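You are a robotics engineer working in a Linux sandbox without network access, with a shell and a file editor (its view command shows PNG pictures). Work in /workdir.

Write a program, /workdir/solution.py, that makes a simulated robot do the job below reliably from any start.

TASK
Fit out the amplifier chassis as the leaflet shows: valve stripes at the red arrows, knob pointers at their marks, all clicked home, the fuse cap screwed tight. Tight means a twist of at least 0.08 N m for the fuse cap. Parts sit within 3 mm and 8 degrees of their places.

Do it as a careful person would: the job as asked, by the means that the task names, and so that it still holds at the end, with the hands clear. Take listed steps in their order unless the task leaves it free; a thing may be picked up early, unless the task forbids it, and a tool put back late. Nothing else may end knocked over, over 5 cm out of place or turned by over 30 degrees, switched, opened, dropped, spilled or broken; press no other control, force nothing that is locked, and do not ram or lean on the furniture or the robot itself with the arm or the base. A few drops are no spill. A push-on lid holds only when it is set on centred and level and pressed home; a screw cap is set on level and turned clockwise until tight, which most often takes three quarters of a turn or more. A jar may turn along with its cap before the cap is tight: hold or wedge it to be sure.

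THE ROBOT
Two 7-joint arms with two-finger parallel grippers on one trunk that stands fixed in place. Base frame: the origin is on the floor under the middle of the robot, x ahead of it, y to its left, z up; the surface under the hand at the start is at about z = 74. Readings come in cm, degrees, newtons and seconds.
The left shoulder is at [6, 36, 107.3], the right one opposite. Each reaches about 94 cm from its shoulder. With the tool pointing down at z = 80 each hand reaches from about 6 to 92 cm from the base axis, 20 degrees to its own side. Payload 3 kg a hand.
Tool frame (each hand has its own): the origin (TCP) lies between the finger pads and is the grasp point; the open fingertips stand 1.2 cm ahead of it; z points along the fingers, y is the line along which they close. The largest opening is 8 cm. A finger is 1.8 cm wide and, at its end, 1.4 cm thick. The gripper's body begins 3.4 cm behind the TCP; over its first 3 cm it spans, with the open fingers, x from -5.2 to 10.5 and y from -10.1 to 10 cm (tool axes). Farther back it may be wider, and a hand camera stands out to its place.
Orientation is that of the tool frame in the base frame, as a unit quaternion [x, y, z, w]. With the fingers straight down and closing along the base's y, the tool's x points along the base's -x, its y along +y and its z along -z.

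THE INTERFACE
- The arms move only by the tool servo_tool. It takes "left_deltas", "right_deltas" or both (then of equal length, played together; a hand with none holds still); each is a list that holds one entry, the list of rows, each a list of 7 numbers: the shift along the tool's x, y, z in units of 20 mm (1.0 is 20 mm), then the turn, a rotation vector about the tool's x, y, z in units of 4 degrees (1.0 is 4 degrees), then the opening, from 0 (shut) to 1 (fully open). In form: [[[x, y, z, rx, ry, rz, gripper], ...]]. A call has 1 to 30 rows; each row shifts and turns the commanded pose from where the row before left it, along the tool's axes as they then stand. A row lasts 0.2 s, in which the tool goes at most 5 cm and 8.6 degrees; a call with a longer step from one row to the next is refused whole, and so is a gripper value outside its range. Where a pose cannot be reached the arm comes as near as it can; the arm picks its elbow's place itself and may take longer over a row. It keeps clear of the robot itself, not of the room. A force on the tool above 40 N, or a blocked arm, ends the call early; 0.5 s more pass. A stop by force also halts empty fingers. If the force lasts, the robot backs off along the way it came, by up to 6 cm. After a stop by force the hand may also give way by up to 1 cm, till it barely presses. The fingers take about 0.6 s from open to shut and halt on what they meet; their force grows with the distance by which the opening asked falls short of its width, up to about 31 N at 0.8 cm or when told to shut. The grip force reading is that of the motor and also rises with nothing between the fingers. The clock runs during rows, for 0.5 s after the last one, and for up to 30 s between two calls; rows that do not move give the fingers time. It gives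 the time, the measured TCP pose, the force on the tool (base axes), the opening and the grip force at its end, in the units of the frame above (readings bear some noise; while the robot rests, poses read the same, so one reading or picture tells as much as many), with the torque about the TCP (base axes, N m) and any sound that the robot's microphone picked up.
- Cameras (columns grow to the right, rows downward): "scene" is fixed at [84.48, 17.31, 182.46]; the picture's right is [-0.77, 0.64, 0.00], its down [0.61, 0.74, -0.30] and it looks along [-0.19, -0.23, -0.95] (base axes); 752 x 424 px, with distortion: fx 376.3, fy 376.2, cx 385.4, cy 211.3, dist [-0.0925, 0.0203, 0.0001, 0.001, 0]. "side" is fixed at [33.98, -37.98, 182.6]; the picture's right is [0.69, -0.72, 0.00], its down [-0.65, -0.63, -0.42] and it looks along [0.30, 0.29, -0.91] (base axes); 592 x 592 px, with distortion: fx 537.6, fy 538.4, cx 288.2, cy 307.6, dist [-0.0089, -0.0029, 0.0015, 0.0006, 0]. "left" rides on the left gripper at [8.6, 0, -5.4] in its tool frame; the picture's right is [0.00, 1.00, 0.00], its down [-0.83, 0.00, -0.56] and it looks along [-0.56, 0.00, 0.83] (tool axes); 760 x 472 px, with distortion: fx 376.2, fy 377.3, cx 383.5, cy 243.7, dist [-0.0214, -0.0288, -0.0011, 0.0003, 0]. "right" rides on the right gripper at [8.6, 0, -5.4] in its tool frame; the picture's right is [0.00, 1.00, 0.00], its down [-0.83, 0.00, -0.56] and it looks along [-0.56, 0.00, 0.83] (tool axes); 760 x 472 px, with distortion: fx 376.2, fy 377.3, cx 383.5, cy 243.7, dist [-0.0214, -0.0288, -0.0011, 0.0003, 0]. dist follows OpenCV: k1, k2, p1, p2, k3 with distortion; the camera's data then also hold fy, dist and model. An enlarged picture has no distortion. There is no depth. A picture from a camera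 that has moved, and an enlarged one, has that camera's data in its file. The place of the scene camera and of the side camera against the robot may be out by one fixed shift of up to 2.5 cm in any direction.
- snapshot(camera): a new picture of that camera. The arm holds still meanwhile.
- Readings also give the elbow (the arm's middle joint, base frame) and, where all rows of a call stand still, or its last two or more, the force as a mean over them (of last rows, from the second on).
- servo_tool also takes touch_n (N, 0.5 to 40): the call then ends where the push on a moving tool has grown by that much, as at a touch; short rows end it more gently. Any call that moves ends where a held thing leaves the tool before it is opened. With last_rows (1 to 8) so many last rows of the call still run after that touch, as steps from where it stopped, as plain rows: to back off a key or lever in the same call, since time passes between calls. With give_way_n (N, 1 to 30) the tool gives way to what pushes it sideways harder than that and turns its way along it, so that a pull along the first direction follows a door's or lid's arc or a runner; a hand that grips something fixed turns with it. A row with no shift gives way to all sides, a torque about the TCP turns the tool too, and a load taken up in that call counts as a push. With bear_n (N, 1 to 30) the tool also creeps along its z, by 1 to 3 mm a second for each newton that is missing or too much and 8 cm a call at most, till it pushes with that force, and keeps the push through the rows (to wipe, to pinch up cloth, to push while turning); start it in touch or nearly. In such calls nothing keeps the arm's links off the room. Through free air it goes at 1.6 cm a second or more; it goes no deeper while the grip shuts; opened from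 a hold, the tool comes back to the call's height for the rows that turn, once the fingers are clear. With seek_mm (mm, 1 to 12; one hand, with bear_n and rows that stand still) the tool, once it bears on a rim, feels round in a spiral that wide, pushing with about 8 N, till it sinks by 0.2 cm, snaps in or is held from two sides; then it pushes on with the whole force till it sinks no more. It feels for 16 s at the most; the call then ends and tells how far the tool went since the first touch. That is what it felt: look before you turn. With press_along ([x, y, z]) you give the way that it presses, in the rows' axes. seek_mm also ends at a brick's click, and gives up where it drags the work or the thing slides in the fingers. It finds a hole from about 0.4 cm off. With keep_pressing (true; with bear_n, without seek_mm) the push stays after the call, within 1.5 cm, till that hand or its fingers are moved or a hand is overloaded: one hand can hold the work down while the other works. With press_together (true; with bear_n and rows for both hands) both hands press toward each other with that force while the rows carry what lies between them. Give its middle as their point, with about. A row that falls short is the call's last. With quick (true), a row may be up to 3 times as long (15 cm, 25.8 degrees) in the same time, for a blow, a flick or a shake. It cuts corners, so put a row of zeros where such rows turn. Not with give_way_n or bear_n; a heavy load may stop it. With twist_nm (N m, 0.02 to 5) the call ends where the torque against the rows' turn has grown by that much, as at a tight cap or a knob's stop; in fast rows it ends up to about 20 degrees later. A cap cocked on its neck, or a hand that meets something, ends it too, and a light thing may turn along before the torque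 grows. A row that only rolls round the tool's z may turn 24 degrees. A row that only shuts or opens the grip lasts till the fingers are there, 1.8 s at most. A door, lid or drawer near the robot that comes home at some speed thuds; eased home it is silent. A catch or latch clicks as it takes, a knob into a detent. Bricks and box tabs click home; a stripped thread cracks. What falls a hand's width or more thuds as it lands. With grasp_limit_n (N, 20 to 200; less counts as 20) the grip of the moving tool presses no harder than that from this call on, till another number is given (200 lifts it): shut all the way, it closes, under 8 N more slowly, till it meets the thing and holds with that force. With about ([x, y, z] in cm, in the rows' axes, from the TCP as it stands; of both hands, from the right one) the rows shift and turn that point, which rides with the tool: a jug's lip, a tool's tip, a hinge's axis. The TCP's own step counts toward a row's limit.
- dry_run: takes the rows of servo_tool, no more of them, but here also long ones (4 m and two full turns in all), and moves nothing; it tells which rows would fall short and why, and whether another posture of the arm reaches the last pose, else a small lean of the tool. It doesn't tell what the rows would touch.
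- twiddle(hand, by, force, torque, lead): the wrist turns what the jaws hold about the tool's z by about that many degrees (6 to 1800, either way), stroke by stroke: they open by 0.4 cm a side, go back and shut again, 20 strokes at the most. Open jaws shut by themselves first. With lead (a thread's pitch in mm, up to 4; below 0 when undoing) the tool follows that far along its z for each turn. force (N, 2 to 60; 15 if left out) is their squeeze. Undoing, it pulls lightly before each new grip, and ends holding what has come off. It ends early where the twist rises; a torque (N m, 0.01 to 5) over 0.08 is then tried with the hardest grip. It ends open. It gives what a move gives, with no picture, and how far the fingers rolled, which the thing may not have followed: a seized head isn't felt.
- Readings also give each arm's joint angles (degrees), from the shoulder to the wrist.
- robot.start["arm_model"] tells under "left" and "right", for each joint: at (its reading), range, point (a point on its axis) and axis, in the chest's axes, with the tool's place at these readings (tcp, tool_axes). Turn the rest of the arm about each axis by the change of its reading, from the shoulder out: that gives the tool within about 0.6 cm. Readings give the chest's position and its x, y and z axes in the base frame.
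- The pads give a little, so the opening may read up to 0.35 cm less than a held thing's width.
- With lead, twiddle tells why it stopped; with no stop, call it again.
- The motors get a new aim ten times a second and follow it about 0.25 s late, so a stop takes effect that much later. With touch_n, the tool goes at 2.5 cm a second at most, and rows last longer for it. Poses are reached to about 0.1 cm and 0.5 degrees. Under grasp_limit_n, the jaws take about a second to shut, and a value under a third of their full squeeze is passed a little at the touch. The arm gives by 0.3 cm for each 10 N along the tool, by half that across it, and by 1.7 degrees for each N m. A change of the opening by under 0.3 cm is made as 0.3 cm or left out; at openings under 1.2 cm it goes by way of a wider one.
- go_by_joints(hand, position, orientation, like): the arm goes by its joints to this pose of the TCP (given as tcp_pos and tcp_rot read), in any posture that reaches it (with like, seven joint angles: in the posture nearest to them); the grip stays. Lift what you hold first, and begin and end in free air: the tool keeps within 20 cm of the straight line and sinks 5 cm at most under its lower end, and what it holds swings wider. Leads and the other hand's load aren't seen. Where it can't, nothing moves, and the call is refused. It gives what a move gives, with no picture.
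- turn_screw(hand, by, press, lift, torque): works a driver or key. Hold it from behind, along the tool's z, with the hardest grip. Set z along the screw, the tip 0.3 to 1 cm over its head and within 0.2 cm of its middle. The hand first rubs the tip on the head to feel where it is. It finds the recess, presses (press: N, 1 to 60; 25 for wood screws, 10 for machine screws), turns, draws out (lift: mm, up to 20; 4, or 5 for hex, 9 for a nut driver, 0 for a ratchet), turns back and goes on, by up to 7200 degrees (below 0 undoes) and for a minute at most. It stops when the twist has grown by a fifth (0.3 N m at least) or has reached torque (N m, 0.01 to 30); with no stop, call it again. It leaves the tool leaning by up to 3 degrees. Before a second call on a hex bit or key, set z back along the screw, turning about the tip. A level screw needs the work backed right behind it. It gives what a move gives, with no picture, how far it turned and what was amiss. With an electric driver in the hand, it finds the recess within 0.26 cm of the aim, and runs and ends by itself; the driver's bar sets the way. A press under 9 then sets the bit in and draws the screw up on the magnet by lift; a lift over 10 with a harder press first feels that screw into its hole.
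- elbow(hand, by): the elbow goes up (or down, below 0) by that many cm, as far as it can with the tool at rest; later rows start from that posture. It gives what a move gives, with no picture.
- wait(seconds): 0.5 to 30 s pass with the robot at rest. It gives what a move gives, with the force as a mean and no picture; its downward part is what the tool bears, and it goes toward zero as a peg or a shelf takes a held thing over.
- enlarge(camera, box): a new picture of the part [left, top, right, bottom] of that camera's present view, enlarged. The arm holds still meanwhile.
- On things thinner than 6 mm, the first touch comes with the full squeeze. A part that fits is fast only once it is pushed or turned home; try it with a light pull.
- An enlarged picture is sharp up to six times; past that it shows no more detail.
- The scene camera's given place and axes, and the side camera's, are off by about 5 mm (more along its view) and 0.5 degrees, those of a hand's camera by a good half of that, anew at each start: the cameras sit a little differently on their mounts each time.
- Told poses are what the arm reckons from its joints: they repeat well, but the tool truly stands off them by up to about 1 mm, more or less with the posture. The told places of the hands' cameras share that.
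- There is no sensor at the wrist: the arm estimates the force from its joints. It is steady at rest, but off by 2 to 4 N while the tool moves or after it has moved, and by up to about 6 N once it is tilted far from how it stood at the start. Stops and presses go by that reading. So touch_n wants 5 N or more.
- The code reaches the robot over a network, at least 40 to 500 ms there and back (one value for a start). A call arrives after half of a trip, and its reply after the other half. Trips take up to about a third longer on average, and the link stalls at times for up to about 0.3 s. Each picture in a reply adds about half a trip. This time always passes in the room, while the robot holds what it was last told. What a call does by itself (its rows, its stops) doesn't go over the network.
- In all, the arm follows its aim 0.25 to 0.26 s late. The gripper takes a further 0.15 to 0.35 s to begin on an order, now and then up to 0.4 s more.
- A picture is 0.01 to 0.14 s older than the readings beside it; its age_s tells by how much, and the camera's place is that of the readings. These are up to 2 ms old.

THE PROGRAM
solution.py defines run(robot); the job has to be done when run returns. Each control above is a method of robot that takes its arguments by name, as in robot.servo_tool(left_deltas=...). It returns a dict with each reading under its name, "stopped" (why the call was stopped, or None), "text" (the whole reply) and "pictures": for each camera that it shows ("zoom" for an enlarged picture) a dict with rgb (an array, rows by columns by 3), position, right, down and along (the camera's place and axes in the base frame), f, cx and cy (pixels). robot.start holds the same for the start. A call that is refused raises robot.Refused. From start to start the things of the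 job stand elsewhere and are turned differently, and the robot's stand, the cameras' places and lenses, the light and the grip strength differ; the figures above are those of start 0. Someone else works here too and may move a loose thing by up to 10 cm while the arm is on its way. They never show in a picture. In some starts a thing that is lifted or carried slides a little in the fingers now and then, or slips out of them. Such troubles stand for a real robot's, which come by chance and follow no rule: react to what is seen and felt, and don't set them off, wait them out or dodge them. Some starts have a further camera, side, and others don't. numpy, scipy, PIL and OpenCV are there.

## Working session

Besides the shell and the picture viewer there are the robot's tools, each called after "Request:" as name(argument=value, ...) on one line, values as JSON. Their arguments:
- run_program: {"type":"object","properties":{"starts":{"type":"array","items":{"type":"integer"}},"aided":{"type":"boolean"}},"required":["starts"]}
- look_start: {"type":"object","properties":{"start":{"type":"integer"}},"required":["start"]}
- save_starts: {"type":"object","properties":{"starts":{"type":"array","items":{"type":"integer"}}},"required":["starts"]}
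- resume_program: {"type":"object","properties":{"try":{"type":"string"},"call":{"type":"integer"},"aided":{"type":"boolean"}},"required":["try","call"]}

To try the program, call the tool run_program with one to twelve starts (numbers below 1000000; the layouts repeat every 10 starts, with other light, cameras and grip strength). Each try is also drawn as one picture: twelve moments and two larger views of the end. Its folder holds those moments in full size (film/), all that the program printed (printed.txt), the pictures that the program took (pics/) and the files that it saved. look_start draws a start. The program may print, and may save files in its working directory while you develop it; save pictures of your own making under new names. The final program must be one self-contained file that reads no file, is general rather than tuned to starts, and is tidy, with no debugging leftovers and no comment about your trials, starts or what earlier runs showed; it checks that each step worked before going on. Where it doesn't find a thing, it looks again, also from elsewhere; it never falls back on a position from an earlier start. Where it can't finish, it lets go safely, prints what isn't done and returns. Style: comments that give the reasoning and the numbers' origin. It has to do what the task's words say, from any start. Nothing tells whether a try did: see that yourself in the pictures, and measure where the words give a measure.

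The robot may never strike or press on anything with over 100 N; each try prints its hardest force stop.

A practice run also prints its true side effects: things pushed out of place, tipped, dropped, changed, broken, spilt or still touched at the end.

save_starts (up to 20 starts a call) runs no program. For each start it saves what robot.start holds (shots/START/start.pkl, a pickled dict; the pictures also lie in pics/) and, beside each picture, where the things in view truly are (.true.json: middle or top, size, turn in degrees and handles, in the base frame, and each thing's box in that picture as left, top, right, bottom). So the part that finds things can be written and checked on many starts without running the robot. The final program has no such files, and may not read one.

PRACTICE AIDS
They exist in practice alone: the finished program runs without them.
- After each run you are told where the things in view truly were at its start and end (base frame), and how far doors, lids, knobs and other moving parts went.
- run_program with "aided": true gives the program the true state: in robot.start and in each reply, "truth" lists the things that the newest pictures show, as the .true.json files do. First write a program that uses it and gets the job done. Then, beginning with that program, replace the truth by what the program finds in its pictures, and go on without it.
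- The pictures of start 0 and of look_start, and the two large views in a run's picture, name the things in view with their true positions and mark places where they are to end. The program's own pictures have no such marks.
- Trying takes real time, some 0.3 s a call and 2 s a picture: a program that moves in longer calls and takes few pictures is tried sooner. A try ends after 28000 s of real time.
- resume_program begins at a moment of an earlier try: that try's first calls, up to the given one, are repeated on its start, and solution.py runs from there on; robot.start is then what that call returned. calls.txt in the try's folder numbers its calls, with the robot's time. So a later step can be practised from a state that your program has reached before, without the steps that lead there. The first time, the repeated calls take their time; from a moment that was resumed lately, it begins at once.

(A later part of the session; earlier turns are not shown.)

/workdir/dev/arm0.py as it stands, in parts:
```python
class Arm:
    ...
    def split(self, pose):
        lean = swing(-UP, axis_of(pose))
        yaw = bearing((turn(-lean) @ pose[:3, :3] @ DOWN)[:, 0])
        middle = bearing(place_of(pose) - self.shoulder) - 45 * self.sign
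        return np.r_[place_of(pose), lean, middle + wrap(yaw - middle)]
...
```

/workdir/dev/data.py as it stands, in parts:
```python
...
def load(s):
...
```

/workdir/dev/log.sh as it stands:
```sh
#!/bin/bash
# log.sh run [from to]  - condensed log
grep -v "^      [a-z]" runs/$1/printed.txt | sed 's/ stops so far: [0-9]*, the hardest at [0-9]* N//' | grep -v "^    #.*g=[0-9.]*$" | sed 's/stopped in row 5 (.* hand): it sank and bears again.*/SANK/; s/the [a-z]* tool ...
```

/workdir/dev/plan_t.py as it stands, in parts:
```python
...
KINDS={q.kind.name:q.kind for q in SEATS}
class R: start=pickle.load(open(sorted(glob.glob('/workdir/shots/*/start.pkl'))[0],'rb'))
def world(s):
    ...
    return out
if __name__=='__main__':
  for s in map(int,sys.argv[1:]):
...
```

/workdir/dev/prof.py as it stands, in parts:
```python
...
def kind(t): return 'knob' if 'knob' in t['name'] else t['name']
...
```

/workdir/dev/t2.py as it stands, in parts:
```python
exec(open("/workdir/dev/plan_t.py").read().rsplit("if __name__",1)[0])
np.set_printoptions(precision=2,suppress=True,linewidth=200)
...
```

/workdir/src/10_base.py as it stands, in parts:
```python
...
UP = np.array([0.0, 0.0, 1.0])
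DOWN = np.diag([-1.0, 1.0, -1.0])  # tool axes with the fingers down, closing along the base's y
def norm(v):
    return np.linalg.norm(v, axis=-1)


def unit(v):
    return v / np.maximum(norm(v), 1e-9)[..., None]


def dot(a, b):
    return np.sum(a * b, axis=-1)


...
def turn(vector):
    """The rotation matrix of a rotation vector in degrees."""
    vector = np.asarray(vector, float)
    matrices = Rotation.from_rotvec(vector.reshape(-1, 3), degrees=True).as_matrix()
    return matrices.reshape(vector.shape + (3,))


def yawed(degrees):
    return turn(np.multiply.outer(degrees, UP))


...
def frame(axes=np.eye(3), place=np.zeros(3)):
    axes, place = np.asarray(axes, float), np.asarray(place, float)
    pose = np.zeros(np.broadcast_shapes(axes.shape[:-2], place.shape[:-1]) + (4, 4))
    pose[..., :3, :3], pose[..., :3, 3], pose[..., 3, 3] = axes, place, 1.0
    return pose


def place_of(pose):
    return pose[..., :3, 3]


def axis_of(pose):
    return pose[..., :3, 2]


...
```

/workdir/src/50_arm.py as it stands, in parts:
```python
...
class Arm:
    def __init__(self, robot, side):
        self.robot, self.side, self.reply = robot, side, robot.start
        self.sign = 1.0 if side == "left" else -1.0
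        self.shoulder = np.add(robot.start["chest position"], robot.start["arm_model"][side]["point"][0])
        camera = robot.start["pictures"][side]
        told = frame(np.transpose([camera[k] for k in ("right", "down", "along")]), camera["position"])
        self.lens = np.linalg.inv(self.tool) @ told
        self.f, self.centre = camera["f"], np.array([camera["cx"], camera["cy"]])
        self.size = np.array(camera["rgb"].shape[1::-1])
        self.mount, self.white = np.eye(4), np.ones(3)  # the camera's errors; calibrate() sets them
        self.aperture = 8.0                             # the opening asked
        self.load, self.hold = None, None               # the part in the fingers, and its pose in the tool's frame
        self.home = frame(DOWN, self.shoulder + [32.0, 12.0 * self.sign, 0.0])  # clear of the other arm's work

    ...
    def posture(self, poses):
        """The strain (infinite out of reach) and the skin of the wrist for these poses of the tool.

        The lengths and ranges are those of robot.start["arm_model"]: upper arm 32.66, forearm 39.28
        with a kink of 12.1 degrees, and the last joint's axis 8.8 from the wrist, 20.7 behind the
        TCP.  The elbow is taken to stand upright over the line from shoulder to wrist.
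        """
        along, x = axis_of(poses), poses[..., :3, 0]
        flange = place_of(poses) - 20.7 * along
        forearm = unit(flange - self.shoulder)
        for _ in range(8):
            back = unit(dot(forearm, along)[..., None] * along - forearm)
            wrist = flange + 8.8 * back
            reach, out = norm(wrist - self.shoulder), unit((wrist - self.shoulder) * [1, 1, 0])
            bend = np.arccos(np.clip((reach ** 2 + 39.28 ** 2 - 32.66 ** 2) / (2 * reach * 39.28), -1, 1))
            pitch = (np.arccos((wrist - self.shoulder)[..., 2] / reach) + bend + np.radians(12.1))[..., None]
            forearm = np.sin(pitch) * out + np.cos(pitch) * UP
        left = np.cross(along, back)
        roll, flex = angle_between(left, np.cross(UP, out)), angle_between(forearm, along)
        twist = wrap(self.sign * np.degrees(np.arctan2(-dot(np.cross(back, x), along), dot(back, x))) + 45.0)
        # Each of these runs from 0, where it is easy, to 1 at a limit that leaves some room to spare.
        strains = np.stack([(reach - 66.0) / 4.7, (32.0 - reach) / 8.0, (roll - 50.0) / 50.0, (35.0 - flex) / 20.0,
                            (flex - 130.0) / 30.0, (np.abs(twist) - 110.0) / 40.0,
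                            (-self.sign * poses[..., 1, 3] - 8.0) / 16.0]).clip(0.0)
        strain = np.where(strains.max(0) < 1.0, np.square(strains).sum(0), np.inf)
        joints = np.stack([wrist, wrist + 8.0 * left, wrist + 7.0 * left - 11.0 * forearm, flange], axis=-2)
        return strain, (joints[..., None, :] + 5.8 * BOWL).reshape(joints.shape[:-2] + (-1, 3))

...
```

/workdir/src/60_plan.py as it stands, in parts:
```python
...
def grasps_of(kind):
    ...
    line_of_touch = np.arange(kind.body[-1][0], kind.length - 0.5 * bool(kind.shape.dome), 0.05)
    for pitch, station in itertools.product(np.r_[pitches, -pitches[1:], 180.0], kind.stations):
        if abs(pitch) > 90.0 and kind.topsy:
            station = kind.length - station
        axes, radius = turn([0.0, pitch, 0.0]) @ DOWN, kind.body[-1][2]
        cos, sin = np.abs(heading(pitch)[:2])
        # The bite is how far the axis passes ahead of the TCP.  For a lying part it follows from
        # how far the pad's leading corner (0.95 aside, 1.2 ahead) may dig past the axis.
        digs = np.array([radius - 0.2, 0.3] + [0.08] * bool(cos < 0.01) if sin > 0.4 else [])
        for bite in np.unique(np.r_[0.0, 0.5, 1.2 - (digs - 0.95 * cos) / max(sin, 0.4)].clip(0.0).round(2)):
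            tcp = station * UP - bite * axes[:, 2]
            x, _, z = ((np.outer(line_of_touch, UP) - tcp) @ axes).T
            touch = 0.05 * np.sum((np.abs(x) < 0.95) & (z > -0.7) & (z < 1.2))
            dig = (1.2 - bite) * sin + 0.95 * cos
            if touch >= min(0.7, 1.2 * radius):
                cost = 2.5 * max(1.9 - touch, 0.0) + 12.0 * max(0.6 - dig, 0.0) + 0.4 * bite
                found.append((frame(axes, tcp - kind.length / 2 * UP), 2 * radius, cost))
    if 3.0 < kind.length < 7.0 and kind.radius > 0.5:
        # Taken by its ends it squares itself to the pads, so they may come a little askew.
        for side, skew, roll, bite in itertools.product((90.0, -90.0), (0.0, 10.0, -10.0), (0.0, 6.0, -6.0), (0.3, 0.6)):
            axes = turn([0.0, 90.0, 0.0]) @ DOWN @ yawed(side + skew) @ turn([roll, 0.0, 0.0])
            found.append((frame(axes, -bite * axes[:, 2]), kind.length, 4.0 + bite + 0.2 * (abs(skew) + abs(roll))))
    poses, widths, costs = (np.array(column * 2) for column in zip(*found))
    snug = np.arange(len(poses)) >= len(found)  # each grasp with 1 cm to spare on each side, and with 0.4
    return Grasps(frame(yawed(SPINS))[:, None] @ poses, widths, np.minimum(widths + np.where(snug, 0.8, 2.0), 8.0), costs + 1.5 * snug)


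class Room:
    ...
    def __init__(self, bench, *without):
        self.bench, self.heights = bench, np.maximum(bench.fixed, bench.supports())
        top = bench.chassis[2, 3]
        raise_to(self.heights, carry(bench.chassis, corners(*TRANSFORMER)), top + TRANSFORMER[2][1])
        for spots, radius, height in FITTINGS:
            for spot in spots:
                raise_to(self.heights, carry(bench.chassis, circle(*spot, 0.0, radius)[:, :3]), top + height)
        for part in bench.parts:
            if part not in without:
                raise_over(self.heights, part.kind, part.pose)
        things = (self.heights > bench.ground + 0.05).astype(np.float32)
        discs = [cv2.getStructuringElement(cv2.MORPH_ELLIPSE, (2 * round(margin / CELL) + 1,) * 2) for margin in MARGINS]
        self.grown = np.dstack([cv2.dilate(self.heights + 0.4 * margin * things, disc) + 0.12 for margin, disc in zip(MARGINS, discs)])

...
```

View /workdir/pics/a.png

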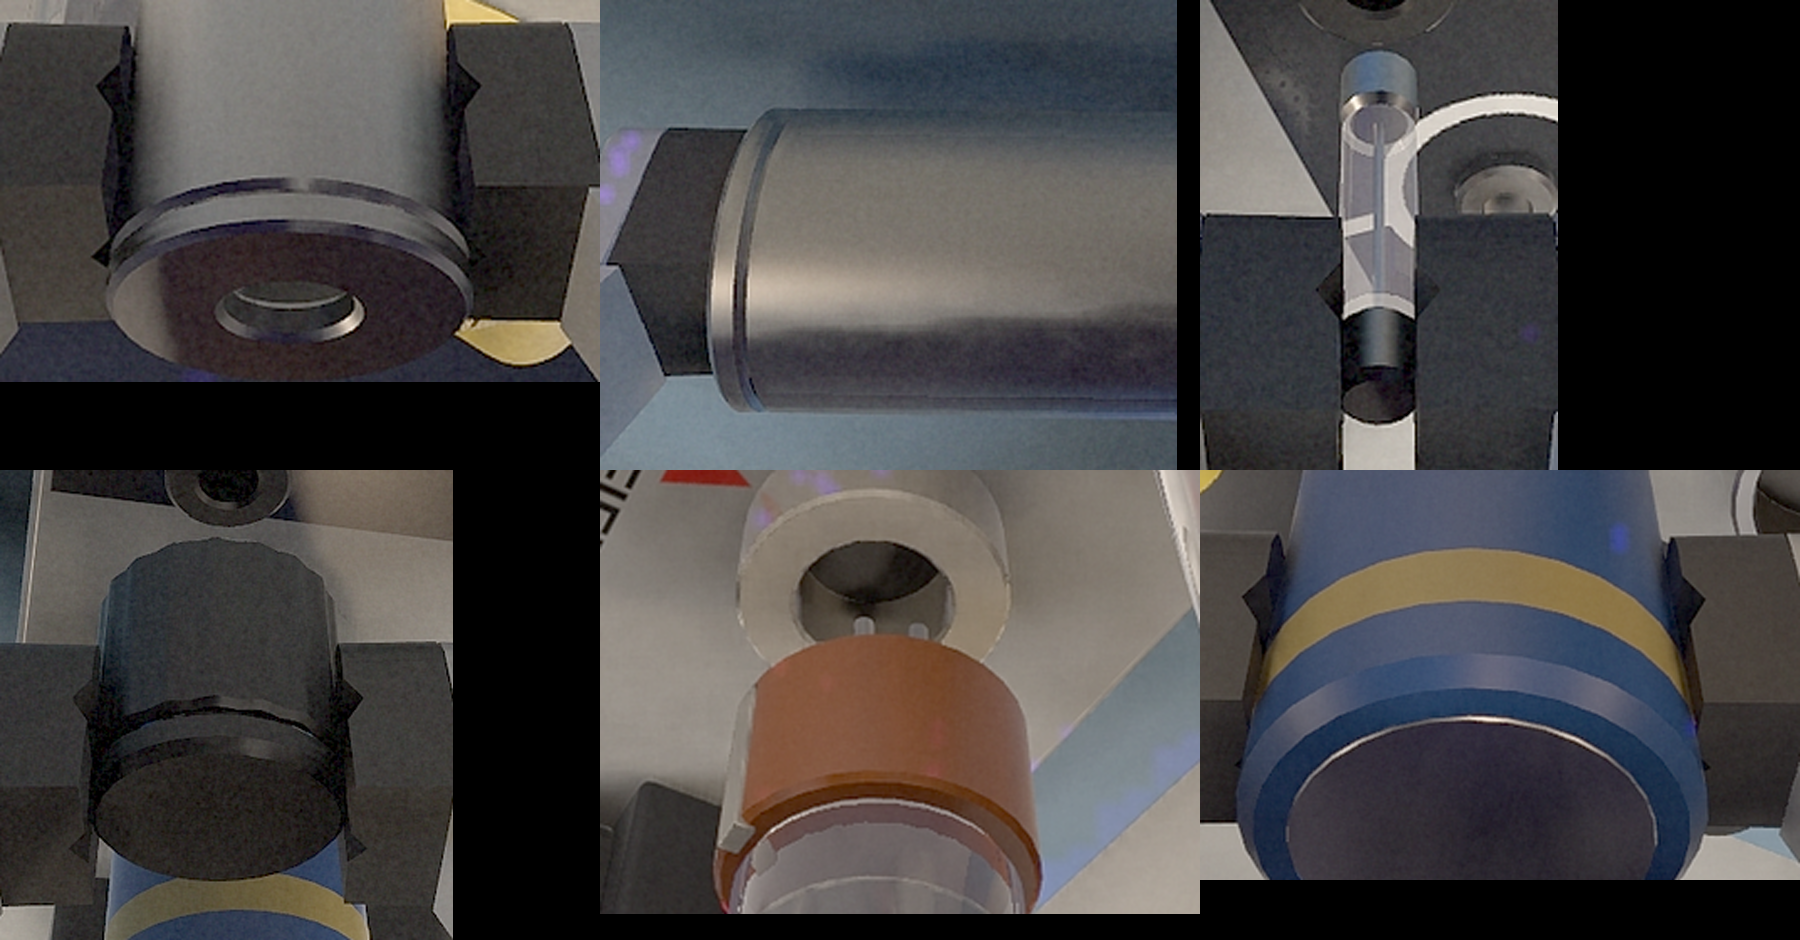

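```bash
cd /workdir && cat runs/015_start2/pics/010_zoom.json; echo; ls runs/015_start2/pics | sed -n 1,24p | tr '\n' ' '; for r in 1 7; do W=230 dev/log.sh 015_start$r | grep -i "study.*can\|study.*cap \|joint" | head -32 | cut -c1-190; done
```

```text
000_left.json 000_left.png 000_right.json 000_right.png 000_scene.json 000_scene.png 000_side.json 000_side.png 004_zoom.json 004_zoom.png 007_zoom.json 007_zoom.png 009_zoom.json 009_zoom.png 012_zoom.json 012_zoom.png 014_zoom.json 014_zoom.png 020_zoom.json 020_zoom.png 022_zoom.json 022_zoom.png 025_zoom.json 025_zoom.png  #238 t=649 r p=[60.74, 7.41, 85.91] F=[0.3, -1.0, 0.6] o=3.55 g=0.1 right REACH: row 5 (row 5: joint 1 at its end (1 is at the shoulder); short by 1.9 cm and 5.0 degrees)
 #239 t=650 r p=[60.74, 7.4, 85.94] F=[0.2, -1.0, 0.5] o=3.55 g=0.1 right REACH: row 3 (row 3: joint 1 at its end (1 is at the shoulder); short by 1.6 cm and 4.0 degrees)
 #240 t=652 r p=[60.74, 7.4, 85.94] F=[0.3, -1.0, 0.5] o=3.55 g=0.1 right REACH: row 3 (row 3: joint 1 at its end (1 is at the shoulder); short by 1.6 cm and 4.0 degrees)
 #243 t=656 r p=[61.03, 7.37, 90.03] F=[1.2, -1.3, -1.3] o=4.35 g=0.1 right REACH: row 3 (row 3: joint 1 at its end (1 is at the shoulder); short by 0.3 cm and 2.0 degrees)
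 #244 t=658 r p=[61.38, 7.38, 90.18] F=[0.4, -1.9, -1.5] o=4.35 g=0.1 right REACH: row 3 (row 3: joint 1 at its end (1 is at the shoulder); short by 0.3 cm and 2.0 degrees)
 #245 t=659 r p=[61.74, 7.51, 90.31] F=[1.0, -1.1, -0.6] o=4.35 g=0.0 right REACH: row 4 (row 4: joint 1 at its end (1 is at the shoulder); short by 0.7 cm and 5.0 degrees)
 #248 t=664 r p=[61.83, 7.5, 94.26] F=[-0.7, 0.0, -0.9] o=5.15 g=0.1 right REACH: row 3 (row 3: joint 1 at its end (1 is at the shoulder); short by 0.4 cm and 3.0 degrees)
 #249 t=665 r p=[62.03, 7.51, 94.31] F=[-0.4, -0.1, -0.2] o=5.15 g=0.1 right REACH: row 3 (row 3: joint 1 at its end (1 is at the shoulder); short by 0.4 cm and 3.0 degrees)
 #250 t=667 r p=[62.23, 7.52, 94.3] F=[-0.4, -0.2, -0.5] o=5.15 g=0.1 right REACH: row 3 (row 3: joint 1 at its end (1 is at the shoulder); short by 0.4 cm and 3.0 degrees)
 #252 t=669 r p=[62.34, 7.38, 97.55] F=[0.9, -0.8, -0.6] o=5.95 g=0.0 right REACH: row 5 (row 5: joint 1 at its end (1 is at the shoulder); short by 0.8 cm and 0.0 degrees)
 #253 t=671 r p=[62.49, 7.4, 97.63] F=[0.0, -1.3, -1.6] o=5.95 g=0.1 right REACH: row 3 (row 3: joint 1 at its end (1 is at the shoulder); short by 0.4 cm and 3.0 degrees)
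 #254 t=672 r p=[62.6, 7.37, 97.65] F=[0.6, -1.7, -1.3] o=5.95 g=0.1 right REACH: row 3 (row 3: joint 1 at its end (1 is at the shoulder); short by 0.5 cm and 3.0 degrees)
 #255 t=674 r p=[62.84, 7.39, 97.64] F=[-0.1, -1.3, -1.1] o=5.95 g=0.1 right REACH: row 3 (row 3: joint 1 at its end (1 is at the shoulder); short by 0.5 cm and 3.0 degrees)
 #257 t=676 r p=[62.82, 7.26, 99.46] F=[-0.4, -1.6, -0.5] o=6.75 g=0.1 right REACH: row 3 (row 3: joint 1 at its end (1 is at the shoulder); short by 0.6 cm and 0.0 degrees)
 #258 t=678 r p=[63.07, 7.26, 99.47] F=[-0.6, -0.9, -1.2] o=6.75 g=0.0 right REACH: row 3 (row 3: joint 1 at its end (1 is at the shoulder); short by 0.5 cm and 3.0 degrees)
 #259 t=679 r p=[63.07, 7.27, 99.46] F=[0.2, -0.4, -1.5] o=6.75 g=0.0 right REACH: row 3 (row 3: joint 1 at its end (1 is at the shoulder); short by 0.5 cm and 4.0 degrees)
 #260 t=681 r p=[63.21, 7.26, 99.47] F=[-0.5, -0.4, -0.5] o=6.75 g=0.0 right REACH: row 3 (row 3: joint 1 at its end (1 is at the shoulder); short by 0.5 cm and 4.0 degrees)
 #262 t=683 r p=[63.37, 7.05, 101.11] F=[0.3, -1.7, -1.7] o=7.55 g=0.1 right REACH: row 3 (row 3: joint 1 at its end (1 is at the shoulder); short by 0.8 cm and 0.0 degrees)
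 #263 t=685 r p=[63.47, 7.1, 101.14] F=[-0.6, -1.5, -0.7] o=7.55 g=0.0 right REACH: row 3 (row 3: joint 1 at its end (1 is at the shoulder); short by 0.5 cm and 4.0 degrees)
 #264 t=686 r p=[63.61, 7.0, 101.11] F=[-0.2, -1.8, -1.0] o=7.55 g=0.1 right REACH: row 3 (row 3: joint 1 at its end (1 is at the shoulder); short by 0.5 cm and 4.0 degrees)
 #265 t=688 r p=[63.7, 7.12, 101.12] F=[-1.0, -1.6, -1.3] o=7.55 g=0.0 right REACH: row 3 (row 3: joint 1 at its end (1 is at the shoulder); short by 0.5 cm and 4.0 degrees)
 #267 t=690 r p=[63.82, 6.93, 102.8] F=[0.7, -0.8, -1.0] o=8.01 g=0.1 right REACH: row 3 (row 3: joint 1 at its end (1 is at the shoulder); short by 0.8 cm and 0.0 degrees)
 #268 t=692 r p=[63.91, 6.94, 102.84] F=[0.9, -1.1, -0.5] o=8.01 g=0.0 right REACH: row 3 (row 3: joint 1 at its end (1 is at the shoulder); short by 0.6 cm and 4.0 degrees)
 #269 t=693 r p=[63.95, 6.9, 102.84] F=[1.0, -0.9, -0.3] o=8.01 g=0.0 right REACH: row 3 (row 3: joint 1 at its end (1 is at the shoulder); short by 0.6 cm and 4.0 degrees)
 #270 t=694 r p=[64.03, 7.07, 102.86] F=[0.3, -1.1, -0.5] o=8.01 g=0.0 right REACH: row 3 (row 3: joint 1 at its end (1 is at the shoulder); short by 0.5 cm and 2.0 degrees)
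 #272 t=696 r p=[64.14, 6.92, 103.73] F=[-0.4, -1.4, -1.1] o=8.01 g=0.1 right REACH: row 2 (row 2: joint 1 at its end (1 is at the shoulder); short by 0.7 cm and 0.0 degrees)
 #273 t=698 r p=[64.13, 6.9, 103.73] F=[-0.4, -1.4, -0.6] o=8.01 g=0.0 right REACH: row 3 (row 3: joint 1 at its end (1 is at the shoulder); short by 0.6 cm and 4.0 degrees)
 #274 t=699 r p=[64.26, 6.89, 103.73] F=[-0.2, -1.9, -0.4] o=8.01 g=0.0 right REACH: row 3 (row 3: joint 1 at its end (1 is at the shoulder); short by 0.7 cm and 4.0 degrees)
 #275 t=700 r p=[64.31, 7.1, 103.75] F=[-0.6, -1.8, -0.7] o=8.01 g=0.0 right REACH: row 3 (row 3: joint 1 at its end (1 is at the shoulder); short by 0.5 cm and 2.0 degrees)
 #277 t=702 r p=[64.35, 6.93, 104.56] F=[0.0, -0.9, -1.0] o=8.01 g=0.0 right REACH: row 2 (row 2: joint 1 at its end (1 is at the shoulder); short by 0.8 cm and 0.0 degrees)
 #278 t=704 r p=[64.4, 6.97, 104.6] F=[0.2, -1.9, -1.0] o=8.01 g=0.0 right REACH: row 3 (row 3: joint 1 at its end (1 is at the shoulder); short by 0.7 cm and 4.0 degrees)
 #279 t=706 r p=[64.5, 6.87, 104.6] F=[0.2, -1.8, -1.4] o=8.01 g=0.0 right REACH: row 3 (row 3: joint 1 at its end (1 is at the shoulder); short by 0.7 cm and 4.0 degrees)
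 study #238-245 screening can views 2 score 0.86 [ 81.5 -33.94 78.08] tilt 0.0/-123 spin 0.0 moved [ 0.05 -0.11 -0. ] | [81.5, -34.0, 78.0] tilt 0 yaw -90.0
 #253 t=687 r p=[70.57, -1.41, 92.45] F=[0.7, -0.1, 1.0] o=2.67 g=29.9 right REACH: row 3 (row 3: joint 1 at its end (1 is at the shoulder); short by 0.7 cm and 3.0 degrees)
 #254 t=688 r p=[70.58, -1.42, 92.47] F=[0.8, 0.3, 1.4] o=2.67 g=29.5 right REACH: row 3 (row 3: joint 1 at its end (1 is at the shoulder); short by 1.2 cm and 5.0 degrees)
 #255 t=690 r p=[70.54, -1.35, 92.54] F=[0.6, 0.4, 0.9] o=2.67 g=30.2 right REACH: row 3 (row 3: joint 1 at its end (1 is at the shoulder); short by 1.2 cm and 5.0 degrees)
 #256 t=691 r p=[70.45, -1.26, 92.53] F=[1.1, 0.1, 1.6] o=2.67 g=29.6 right REACH: row 3 (row 3: joint 1 at its end (1 is at the shoulder); short by 0.5 cm and 3.0 degrees)
 #257 t=692 r p=[70.3, -1.08, 92.52] F=[-0.6, 1.0, 1.4] o=2.67 g=30.2 right REACH: row 3 (row 3: joint 1 at its end (1 is at the shoulder); short by 0.5 cm and 3.0 degrees)
 #258 t=694 r p=[70.16, -0.92, 92.5] F=[-0.6, 0.2, 0.7] o=2.67 g=30.2 right REACH: row 3 (row 3: joint 1 at its end (1 is at the shoulder); short by 0.5 cm and 3.0 degrees)
 #259 t=695 r p=[70.07, -0.82, 92.53] F=[0.7, -0.4, 0.5] o=2.67 g=29.8 right REACH: row 3 (row 3: joint 1 at its end (1 is at the shoulder); short by 0.5 cm and 3.0 degrees)
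 #260 t=696 r p=[70.0, -0.75, 92.49] F=[-0.4, 0.0, -0.1] o=2.67 g=29.8 right REACH: row 3 (row 3: joint 1 at its end (1 is at the shoulder); short by 0.6 cm and 3.0 degrees)
 #261 t=698 r p=[69.88, -0.59, 92.59] F=[0.5, -0.9, 1.1] o=2.67 g=29.8 right REACH: row 3 (row 3: joint 1 at its end (1 is at the shoulder); short by 0.6 cm and 3.0 degrees)
 #262 t=699 r p=[69.83, -0.54, 92.54] F=[0.7, -0.1, 0.3] o=2.67 g=30.4 right REACH: row 3 (row 3: joint 1 at its end (1 is at the shoulder); short by 0.6 cm and 3.0 degrees)
 #263 t=700 r p=[69.67, -0.39, 92.52] F=[-0.3, 0.6, 0.9] o=2.67 g=30.0 right REACH: row 3 (row 3: joint 1 at its end (1 is at the shoulder); short by 0.6 cm and 3.0 degrees)
 #264 t=702 r p=[69.6, -0.33, 92.53] F=[1.1, 0.1, 1.2] o=2.67 g=30.2 right REACH: row 3 (row 3: joint 1 at its end (1 is at the shoulder); short by 0.6 cm and 3.0 degrees)
 #265 t=703 r p=[69.47, -0.18, 92.54] F=[1.6, -0.6, 0.7] o=2.67 g=30.4 right REACH: row 3 (row 3: joint 1 at its end (1 is at the shoulder); short by 0.6 cm and 4.0 degrees)
 #266 t=704 r p=[69.4, -0.11, 92.63] F=[0.2, -0.3, 0.7] o=2.67 g=29.6 right REACH: row 3 (row 3: joint 1 at its end (1 is at the shoulder); short by 0.7 cm and 4.0 degrees)
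 #267 t=706 r p=[69.34, -0.04, 92.61] F=[0.0, -0.4, 0.9] o=2.67 g=30.2 right REACH: row 3 (row 3: joint 1 at its end (1 is at the shoulder); short by 0.7 cm and 4.0 degrees)
 #268 t=707 r p=[69.27, 0.03, 92.63] F=[0.4, -0.3, 1.0] o=2.67 g=29.9 right REACH: row 3 (row 3: joint 1 at its end (1 is at the shoulder); short by 0.7 cm and 4.0 degrees)
 #269 t=708 r p=[69.18, 0.12, 92.59] F=[1.7, -0.7, 1.1] o=2.67 g=30.0 right REACH: row 3 (row 3: joint 1 at its end (1 is at the shoulder); short by 0.7 cm and 4.0 degrees)
 #270 t=710 r p=[69.13, 0.2, 92.59] F=[1.2, -1.2, -0.3] o=2.67 g=29.8 right REACH: row 3 (row 3: joint 1 at its end (1 is at the shoulder); short by 0.7 cm and 4.0 degrees)
 #271 t=711 r p=[69.04, 0.28, 92.58] F=[0.8, -1.0, 1.1] o=2.67 g=30.0 right REACH: row 3 (row 3: joint 1 at its end (1 is at the shoulder); short by 0.7 cm and 4.0 degrees)
 #272 t=712 r p=[68.94, 0.39, 92.58] F=[1.0, 0.0, 0.6] o=2.67 g=30.2 right REACH: row 3 (row 3: joint 1 at its end (1 is at the shoulder); short by 0.7 cm and 5.0 degrees)
 #273 t=714 r p=[68.87, 0.44, 92.58] F=[1.6, -0.1, 1.1] o=2.67 g=30.1 right REACH: row 3 (row 3: joint 1 at its end (1 is at the shoulder); short by 0.7 cm and 4.0 degrees)
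 #274 t=715 r p=[68.83, 0.52, 92.58] F=[0.1, 0.3, 1.3] o=2.67 g=29.8 right REACH: row 3 (row 3: joint 1 at its end (1 is at the shoulder); short by 0.7 cm and 4.0 degrees)
 #275 t=716 r p=[68.74, 0.61, 92.66] F=[0.7, 0.5, 0.8] o=2.67 g=30.3 right REACH: row 3 (row 3: joint 1 at its end (1 is at the shoulder); short by 0.7 cm and 5.0 degrees)
 #276 t=718 r p=[68.72, 0.63, 92.65] F=[0.4, 0.9, 1.1] o=2.67 g=29.5 right REACH: row 3 (row 3: joint 1 at its end (1 is at the shoulder); short by 0.7 cm and 4.0 degrees)
 #277 t=719 r p=[68.65, 0.71, 92.66] F=[0.8, -0.5, 0.4] o=2.67 g=29.7 right REACH: row 3 (row 3: joint 1 at its end (1 is at the shoulder); short by 0.8 cm and 5.0 degrees)
 #278 t=720 r p=[68.59, 0.81, 92.64] F=[1.5, 0.7, 0.3] o=2.67 g=29.9 right REACH: row 3 (row 3: joint 1 at its end (1 is at the shoulder); short by 0.8 cm and 5.0 degrees)
 #279 t=722 r p=[68.51, 0.86, 92.62] F=[1.6, -0.2, 0.6] o=2.67 g=29.7 right REACH: row 3 (row 3: joint 1 at its end (1 is at the shoulder); short by 0.8 cm and 5.0 degrees)
 #280 t=723 r p=[68.45, 0.95, 92.62] F=[0.6, -0.5, 0.2] o=2.67 g=30.3 right REACH: row 3 (row 3: joint 1 at its end (1 is at the shoulder); short by 0.8 cm and 5.0 degrees)
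 #281 t=724 r p=[68.39, 1.03, 92.6] F=[0.6, 1.1, 1.3] o=2.67 g=29.6 right REACH: row 3 (row 3: joint 1 at its end (1 is at the shoulder); short by 0.8 cm and 5.0 degrees)
 #282 t=726 r p=[68.4, 1.02, 92.59] F=[1.2, 0.5, 1.0] o=2.67 g=30.4 right REACH: row 3 (row 3: joint 1 at its end (1 is at the shoulder); short by 0.8 cm and 5.0 degrees)
 study #309-314 screening can views 2 score 0.87 [ 68.33 -36.38 78.08] tilt 0.0/113 spin -139.4 moved [-0.47 -0.02 0.62] | [68.3, -36.5, 78.0] tilt 0 yaw 133.0cat: runs/015_start2/pics/010_zoom.json: No such file or directory
```

```bash
cd /workdir && python3 - <<'E'
import re
p='src/60_plan.py'; s=open(p).read()
s=s.replace("""        digs = np.array([radius - 0.2, 0.3] + [0.08] * bool(cos < 0.01) if sin > 0.4 else [])""","""        digs = np.array([radius - 0.2, 0.3] + [0.08, -0.3 * radius] * bool(cos < 0.01) if sin > 0.4 else [])""")
s=s.replace("(z > -0.7) & (z < 1.2))","(z > -0.7) & (z < 1.25 + 0.3 * radius * (cos < 0.01)))")
s=s.replace("disc) + 0.12 for","disc) + 0.04 for")
open(p,'w').write(s)
E
export OMP_NUM_THREADS=1; python3 dev/t2.py 2>&1 | cut -c1-150
```

```text
0 small valve [ 3.73 24.69 -3.54] [-0.25 -0.97 -0.  ]
   f 0.03 it 74.97 body -0.04 strain 0.67 lean 10 roll 2 w 5.7 op 6.5 cost 8.1 [ 3.63 24.72 -2.95]
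   f 0.03 it 74.97 body -0.04 strain 0.91 lean 10 roll 2 w 5.7 op 6.5 cost 8.1 [ 3.63 24.72 -2.95]
   f 0.02 it 74.95 body -0.04 strain 0.91 lean 10 roll 2 w 5.7 op 7.7 cost 6.6 [ 3.63 24.72 -2.95]
9 small valve [ 3.88 23.17 -3.52] [-0.3  -0.96  0.  ]
   f -0.08 it 76.05 body 2.53 strain 0.00 lean 0 roll 0 w 2.0 op 4.0 cost 11.9 [ 3.4  21.59 -2.03]
   f -0.08 it 76.05 body 1.98 strain 0.49 lean 0 roll 0 w 2.0 op 2.8 cost 13.4 [ 3.4  21.59 -2.03]
   f -0.08 it 76.05 body 1.98 strain 0.49 lean 0 roll 0 w 2.0 op 4.0 cost 11.9 [ 3.4  21.59 -2.03]
3 small valve [ 3.72 25.5  -3.54] [-0.   -1.   -0.01]
   f 0.29 it 75.18 body 0.07 strain 0.06 lean 0 roll 0 w 5.7 op 7.7 cost 4.6 [ 3.72 25.49 -2.94]
   f 0.29 it 75.18 body 0.07 strain 0.22 lean 0 roll 0 w 5.7 op 7.7 cost 4.6 [ 3.72 25.49 -2.94]
   f 0.30 it 75.18 body 0.07 strain 0.22 lean 0 roll 0 w 5.7 op 6.5 cost 6.1 [ 3.72 25.49 -2.94]
5 small valve [-0.94 18.04 -3.47] [ 0.98 -0.18  0.  ]
   f 0.37 it 75.18 body 0.15 strain 0.66 lean 0 roll 0 w 5.7 op 7.7 cost 6.6 [-0.95 18.04 -2.87]
   f 0.37 it 75.18 body 0.15 strain 0.00 lean 0 roll 0 w 5.7 op 7.7 cost 6.6 [-0.95 18.04 -2.87]
   f 0.37 it 75.19 body 0.15 strain 0.00 lean 0 roll 0 w 5.7 op 6.5 cost 8.1 [-0.95 18.04 -2.87]
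8 small valve [-0.25 17.63 -3.53] [-0.95  0.3  -0.  ]
   f -2.33 it 0.54 body -1.39 strain 0.00 lean 30 roll 30 w 2.0 op 2.8 cost 12.8 [-0.84 18.6  -2.24]
   f -2.33 it 0.66 body -1.39 strain 0.00 lean 30 roll 30 w 2.0 op 2.8 cost 13.4 [-1.6  18.84 -2.25]
   f -2.38 it 1.66 body -1.38 strain 0.00 lean 30 roll 30 w 2.0 op 4.0 cost 11.3 [-0.08 18.35 -2.24]
3 output valve [13.29 24.12 -2.99] [ 0.04 -1.   -0.03]
   f -0.55 it 0.78 body 0.91 strain 0.86 lean 20 roll 20 w 2.8 op 3.6 cost 14.3 [12.74 24.05 -1.47]
   f -0.76 it 2.46 body 0.91 strain 0.86 lean 20 roll 20 w 2.8 op 4.8 cost 12.8 [12.74 24.05 -1.47]
   f -1.01 it 0.79 body 0.44 strain 0.96 lean 20 roll 20 w 2.8 op 3.6 cost 8.2 [12.9  24.07 -1.93]
5 output valve [13.59 23.94 -2.97] [-0.01 -1.   -0.03]
   f 0.03 it 1.97 body 3.74 strain 0.09 lean 10 roll 10 w 2.8 op 3.6 cost 14.3 [13.31 23.9  -1.39]
   f 0.03 it 1.97 body 2.77 strain 0.62 lean 10 roll 10 w 2.8 op 3.6 cost 14.3 [13.31 23.9  -1.39]
   f -0.02 it 1.97 body 3.68 strain 0.11 lean 10 roll 10 w 2.8 op 3.6 cost 14.3 [13.3  21.75 -1.44]
6 output valve [ 3.74 23.38 -3.03] [-0.08 -1.   -0.02]
   f 0.45 it 76.63 body -0.06 strain 0.00 lean 1 roll 0 w 2.8 op 3.6 cost 14.3 [ 3.49 20.2  -1.5 ]
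   f 0.45 it 76.63 body -0.06 strain 0.00 lean 1 roll 0 w 2.8 op 4.8 cost 12.8 [ 3.49 20.2  -1.5 ]
   f -0.11 it 1.33 body 0.74 strain 0.60 lean 10 roll 10 w 2.8 op 3.6 cost 14.3 [ 3.77 20.18 -1.53]
8 screening can [ 11.56 -22.98  -3.11] [-0.01  1.    0.  ]
   f 1.10 it 75.92 body 0.02 strain 0.00 lean 10 roll 10 w 2.8 op 4.8 cost 12.9 [ 11.26 -20.94  -1.52]
   f 1.21 it 1.88 body 0.02 strain 0.00 lean 10 roll 10 w 2.8 op 3.6 cost 14.4 [ 11.26 -20.94  -1.52]
   f 1.21 it 1.88 body 0.01 strain 0.00 lean 10 roll 10 w 2.8 op 3.6 cost 14.4 [ 11.27 -21.94  -1.52]
```

View /workdir/pics/a.png

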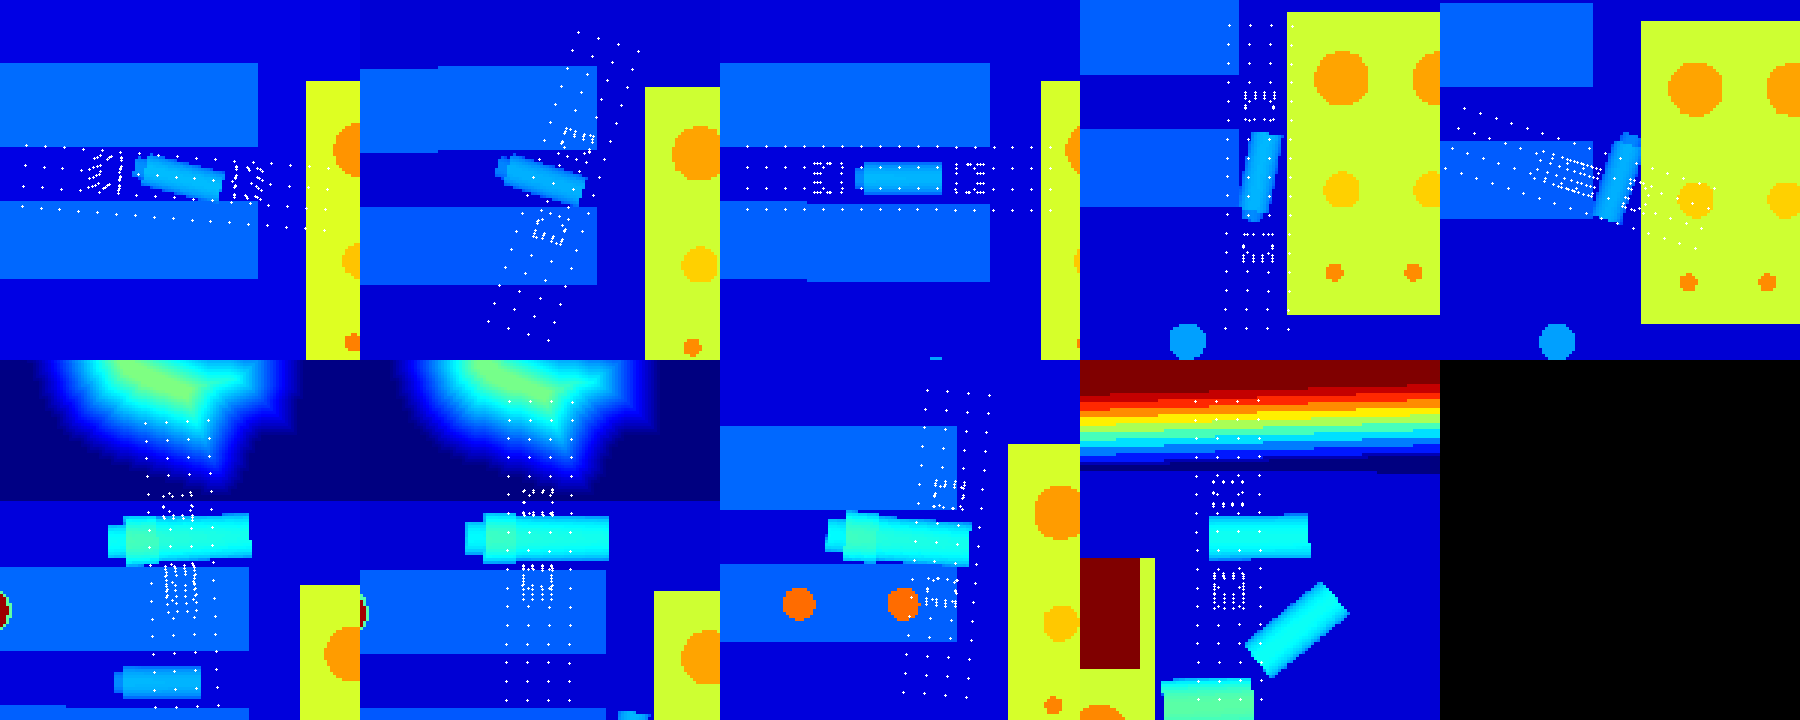

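```bash
cd /workdir && python3 - <<'E'
p='src/60_plan.py'; s=open(p).read()
s=s.replace("[0.08, -0.3 * radius]","[0.08, -0.35 * radius]").replace("1.25 + 0.3 * radius","1.25 + 0.35 * radius")
a=s.index("        # Taken by its ends"); b=s.index("    poses, widths, costs =")
s=s[:a]+'''        # Taken by its ends it still holds when the pads come somewhat askew or off its middle.
        ways = [(skew, roll, 0.0) for skew in (0.0, 10.0, -10.0, 18.0, -18.0) for roll in (0.0, 6.0, -6.0)]
        ways += [(skew, 0.0, aside) for skew in (0.0, 7.0, -7.0) for aside in (0.45, -0.45)]
        for side, (skew, roll, aside), bite in itertools.product((90.0, -90.0), ways, (0.3, 0.6)):
            axes = turn([0.0, 90.0, 0.0]) @ DOWN @ yawed(side + skew) @ turn([roll, 0.0, 0.0])
            cost = 4.0 + bite + 0.03 * skew ** 2 + 0.2 * abs(roll) + 4.0 * abs(aside)
            found.append((frame(axes, axes @ [aside, 0.0, -bite]), kind.length, cost))
'''+s[b:]
open(p,'w').write(s)
p='src/50_arm.py'; s=open(p).read()
s=s.replace("(reach - 66.0) / 4.7","(reach - 66.0) / 5.4")
open(p,'w').write(s)
E
export OMP_NUM_THREADS=1; python3 dev/t2.py 2>&1 | cut -c1-150 | awk '/^[0-9]/{print;n=0;next} n++<1'; (python3 dev/plan_t.py 0 3 5 6 > /tmp/a.txt &  python3 dev/plan_t.py 8 9 1 4 > /tmp/b.txt; wait); cat /tmp/a.txt /tmp/b.txt | sed 's/ | /\n   /g' | grep "start\|FAIL\|([4-9][0-9])" | cut -c1-150
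```

```text
0 small valve [ 3.73 24.69 -3.54] [-0.25 -0.97 -0.  ]
   f -0.03 it 76.20 body 4.32 strain 0.00 lean 0 roll 0 w 2.0 op 2.8 cost 13.4 [ 3.72 24.64 -2.  ]
9 small valve [ 3.88 23.17 -3.52] [-0.3  -0.96  0.  ]
   f -0.03 it 76.10 body 2.03 strain 0.49 lean 0 roll 0 w 2.0 op 4.0 cost 12.5 [ 3.4  21.59 -1.98]
3 small valve [ 3.72 25.5  -3.54] [-0.   -1.   -0.01]
   f 0.29 it 75.18 body 0.07 strain 0.04 lean 0 roll 0 w 5.7 op 7.7 cost 4.6 [ 3.72 25.49 -2.94]
5 small valve [-0.94 18.04 -3.47] [ 0.98 -0.18  0.  ]
   f 0.37 it 75.19 body 0.19 strain 0.00 lean 0 roll 0 w 5.7 op 6.5 cost 7.9 [-0.86 18.49 -2.87]
8 small valve [-0.25 17.63 -3.53] [-0.95  0.3  -0.  ]
   f 0.31 it 75.13 body 0.10 strain 0.00 lean 0 roll 0 w 5.7 op 7.7 cost 14.3 [-0.25 17.63 -2.93]
3 output valve [13.29 24.12 -2.99] [ 0.04 -1.   -0.03]
   f -0.49 it 0.73 body 0.97 strain 0.64 lean 20 roll 20 w 2.8 op 3.6 cost 15.1 [12.71 24.04 -1.41]
5 output valve [13.59 23.94 -2.97] [-0.01 -1.   -0.03]
   f 0.66 it 76.76 body 2.58 strain 1.29 lean 1 roll 0 w 2.8 op 4.8 cost 13.6 [13.59 23.9  -1.29]
6 output valve [ 3.74 23.38 -3.03] [-0.08 -1.   -0.02]
   f 0.52 it 76.70 body 0.01 strain 0.00 lean 1 roll 0 w 2.8 op 3.6 cost 15.1 [ 3.49 20.2  -1.43]
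8 screening can [ 11.56 -22.98  -3.11] [-0.01  1.    0.  ]
   f 0.74 it 75.56 body 2.32 strain 0.37 lean 0 roll 0 w 6.5 op 7.3 cost 15.8 [ 11.56 -22.98  -2.51]
start 0 output v: l0/0(1)
   output v: l1/10(42)_ l45/45(15) l0/0(1)
   small va: FAIL [ 3.7 24.7 -3.5] tilt 90 take inf seat 1.0
start 3 output v: l15/15(4)
   output v: FAIL [13.3 24.1 -3. ] tilt 92 take inf seat 3.5
start 5 output v: l0/0(1)
   output v: l1/0(45)_ l37/52(18) l0/0(1)
   small va: l10/10E(50)_ r45/45(24) r8/8(3)
start 6 output v: l8/8(2)
   output v: l1/0(51)_ r30/60(19) r8/8(2)
start 8 output v: l8/8(1)
   small va: l19/19E(51)_ l30/60(16) l8/8(3)
   screenin: r0/0E(46)_ r38/53(18) r7/8(3)
start 9 output v: l7/8(2)
   small va: FAIL [ 3.9 23.2 -3.5] tilt 90 take inf seat 1.0
start 1 output v: l0/0(1)
   small va: r17/15(42)_ l45/45(19) l8/8(3)
   screenin: r18/18(42)_ l45/45(18) l8/8(3)
start 4 output v: l15/15(14) l15/15(5)
   screenin: r5/12E(42)_ r38/52(21) r0/0(4)
   screenin: r37/37(49)_ r38/53(20) r0/0(2)
```

```bash
cd /workdir && python3 - <<'E'
p='src/60_plan.py'; s=open(p).read()
s=s.replace("self.heights + 0.4 * margin * things","self.heights + 0.4 * (margin - 0.2) * things")
open(p,'w').write(s)
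exec(open("/workdir/dev/plan_t.py").read().rsplit("if __name__",1)[0])
a=Arm(R,'left'); print(a.shoulder, R.start['arm_model']['left']['range'])
import inspect
src=open('src/50_arm.py').read()
def reach(self,poses):
    along, x = axis_of(poses), poses[..., :3, 0]
    flange = place_of(poses) - 20.7 * along
    forearm = unit(flange - self.shoulder)
    for _ in range(8):
        back = unit(dot(forearm, along)[..., None] * along - forearm)
        wrist = flange + 8.8 * back
        reach, out = norm(wrist - self.shoulder), unit((wrist - self.shoulder) * [1, 1, 0])
        bend = np.arccos(np.clip((reach ** 2 + 39.28 ** 2 - 32.66 ** 2) / (2 * reach * 39.28), -1, 1))
        pitch = (np.arccos((wrist - self.shoulder)[..., 2] / reach) + bend + np.radians(12.1))[..., None]
        forearm = np.sin(pitch) * out + np.cos(pitch) * UP
    return reach
for roll in (0,8,10,12,14,16,20):
  out=[]
  for pitch in (0,10,20,30):
    ax=turn([0,-roll,0])@turn([-pitch,0,0])@yawed(90.)@DOWN
    T=frame(ax,[89.8,23.1,76.3]-1.5*ax[:,2]); out.append(round(float(reach(a,T)),2))
  print(roll,out,ax[:,2])
import glob,pickle
for f in sorted(glob.glob('shots/*/start.pkl')):
    s=pickle.load(open(f,'rb')); print(f.split('/')[1],s['chest position'],end='; ')
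E
```

```text
[  6.   36.  107.3] [[-164.0, 164.0], [-99.0, 99.0], [-164.0, 164.0], [6.0, 174.0], [-164.0, 164.0], [-33.0, 179.0], [-209.0, 119.0]]
0 [76.49, 76.06, 75.88, 75.97] [ 0.  -0.5 -0.9]
8 [73.73, 73.35, 73.31, 73.6] [ 0.1 -0.5 -0.9]
10 [73.08, 72.73, 72.72, 73.05] [ 0.2 -0.5 -0.9]
12 [72.46, 72.12, 72.14, 72.51] [ 0.2 -0.5 -0.8]
14 [71.87, 71.55, 71.62, 72.0] [ 0.2 -0.5 -0.8]
16 [71.3, 71.0, 71.13, 71.59] [ 0.2 -0.5 -0.8]
20 [70.24, 69.99, 70.22, 70.79] [ 0.3 -0.5 -0.8]
0 [0.01, 0.0, 107.33]; 1 [-0.01, 0.0, 107.31]; 10 [0.0, -0.0, 107.27]; 11 [0.01, -0.01, 107.31]; 12 [0.02, -0.01, 107.29]; 13 [0.01, -0.03, 107.31]; 14 [-0.02, 0.01, 107.31]; 15 [-0.01, -0.0, 107.28]; 16 [-0.01, 0.0, 107.3]; 17 [-0.0, 0.01, 107.31]; 18 [-0.0, 0.01, 107.32]; 19 [-0.0, -0.02, 107.3]; 2 [-0.01, -0.0, 107.31]; 3 [-0.0, 0.01, 107.29]; 4 [0.01, -0.01, 107.29]; 5 [-0.0, 0.01, 107.32]; 6 [0.01, 0.01, 107.31]; 7 [0.02, -0.01, 107.31]; 8 [-0.0, -0.0, 107.3]; 9 [0.02, 0.01, 107.31]; 
```

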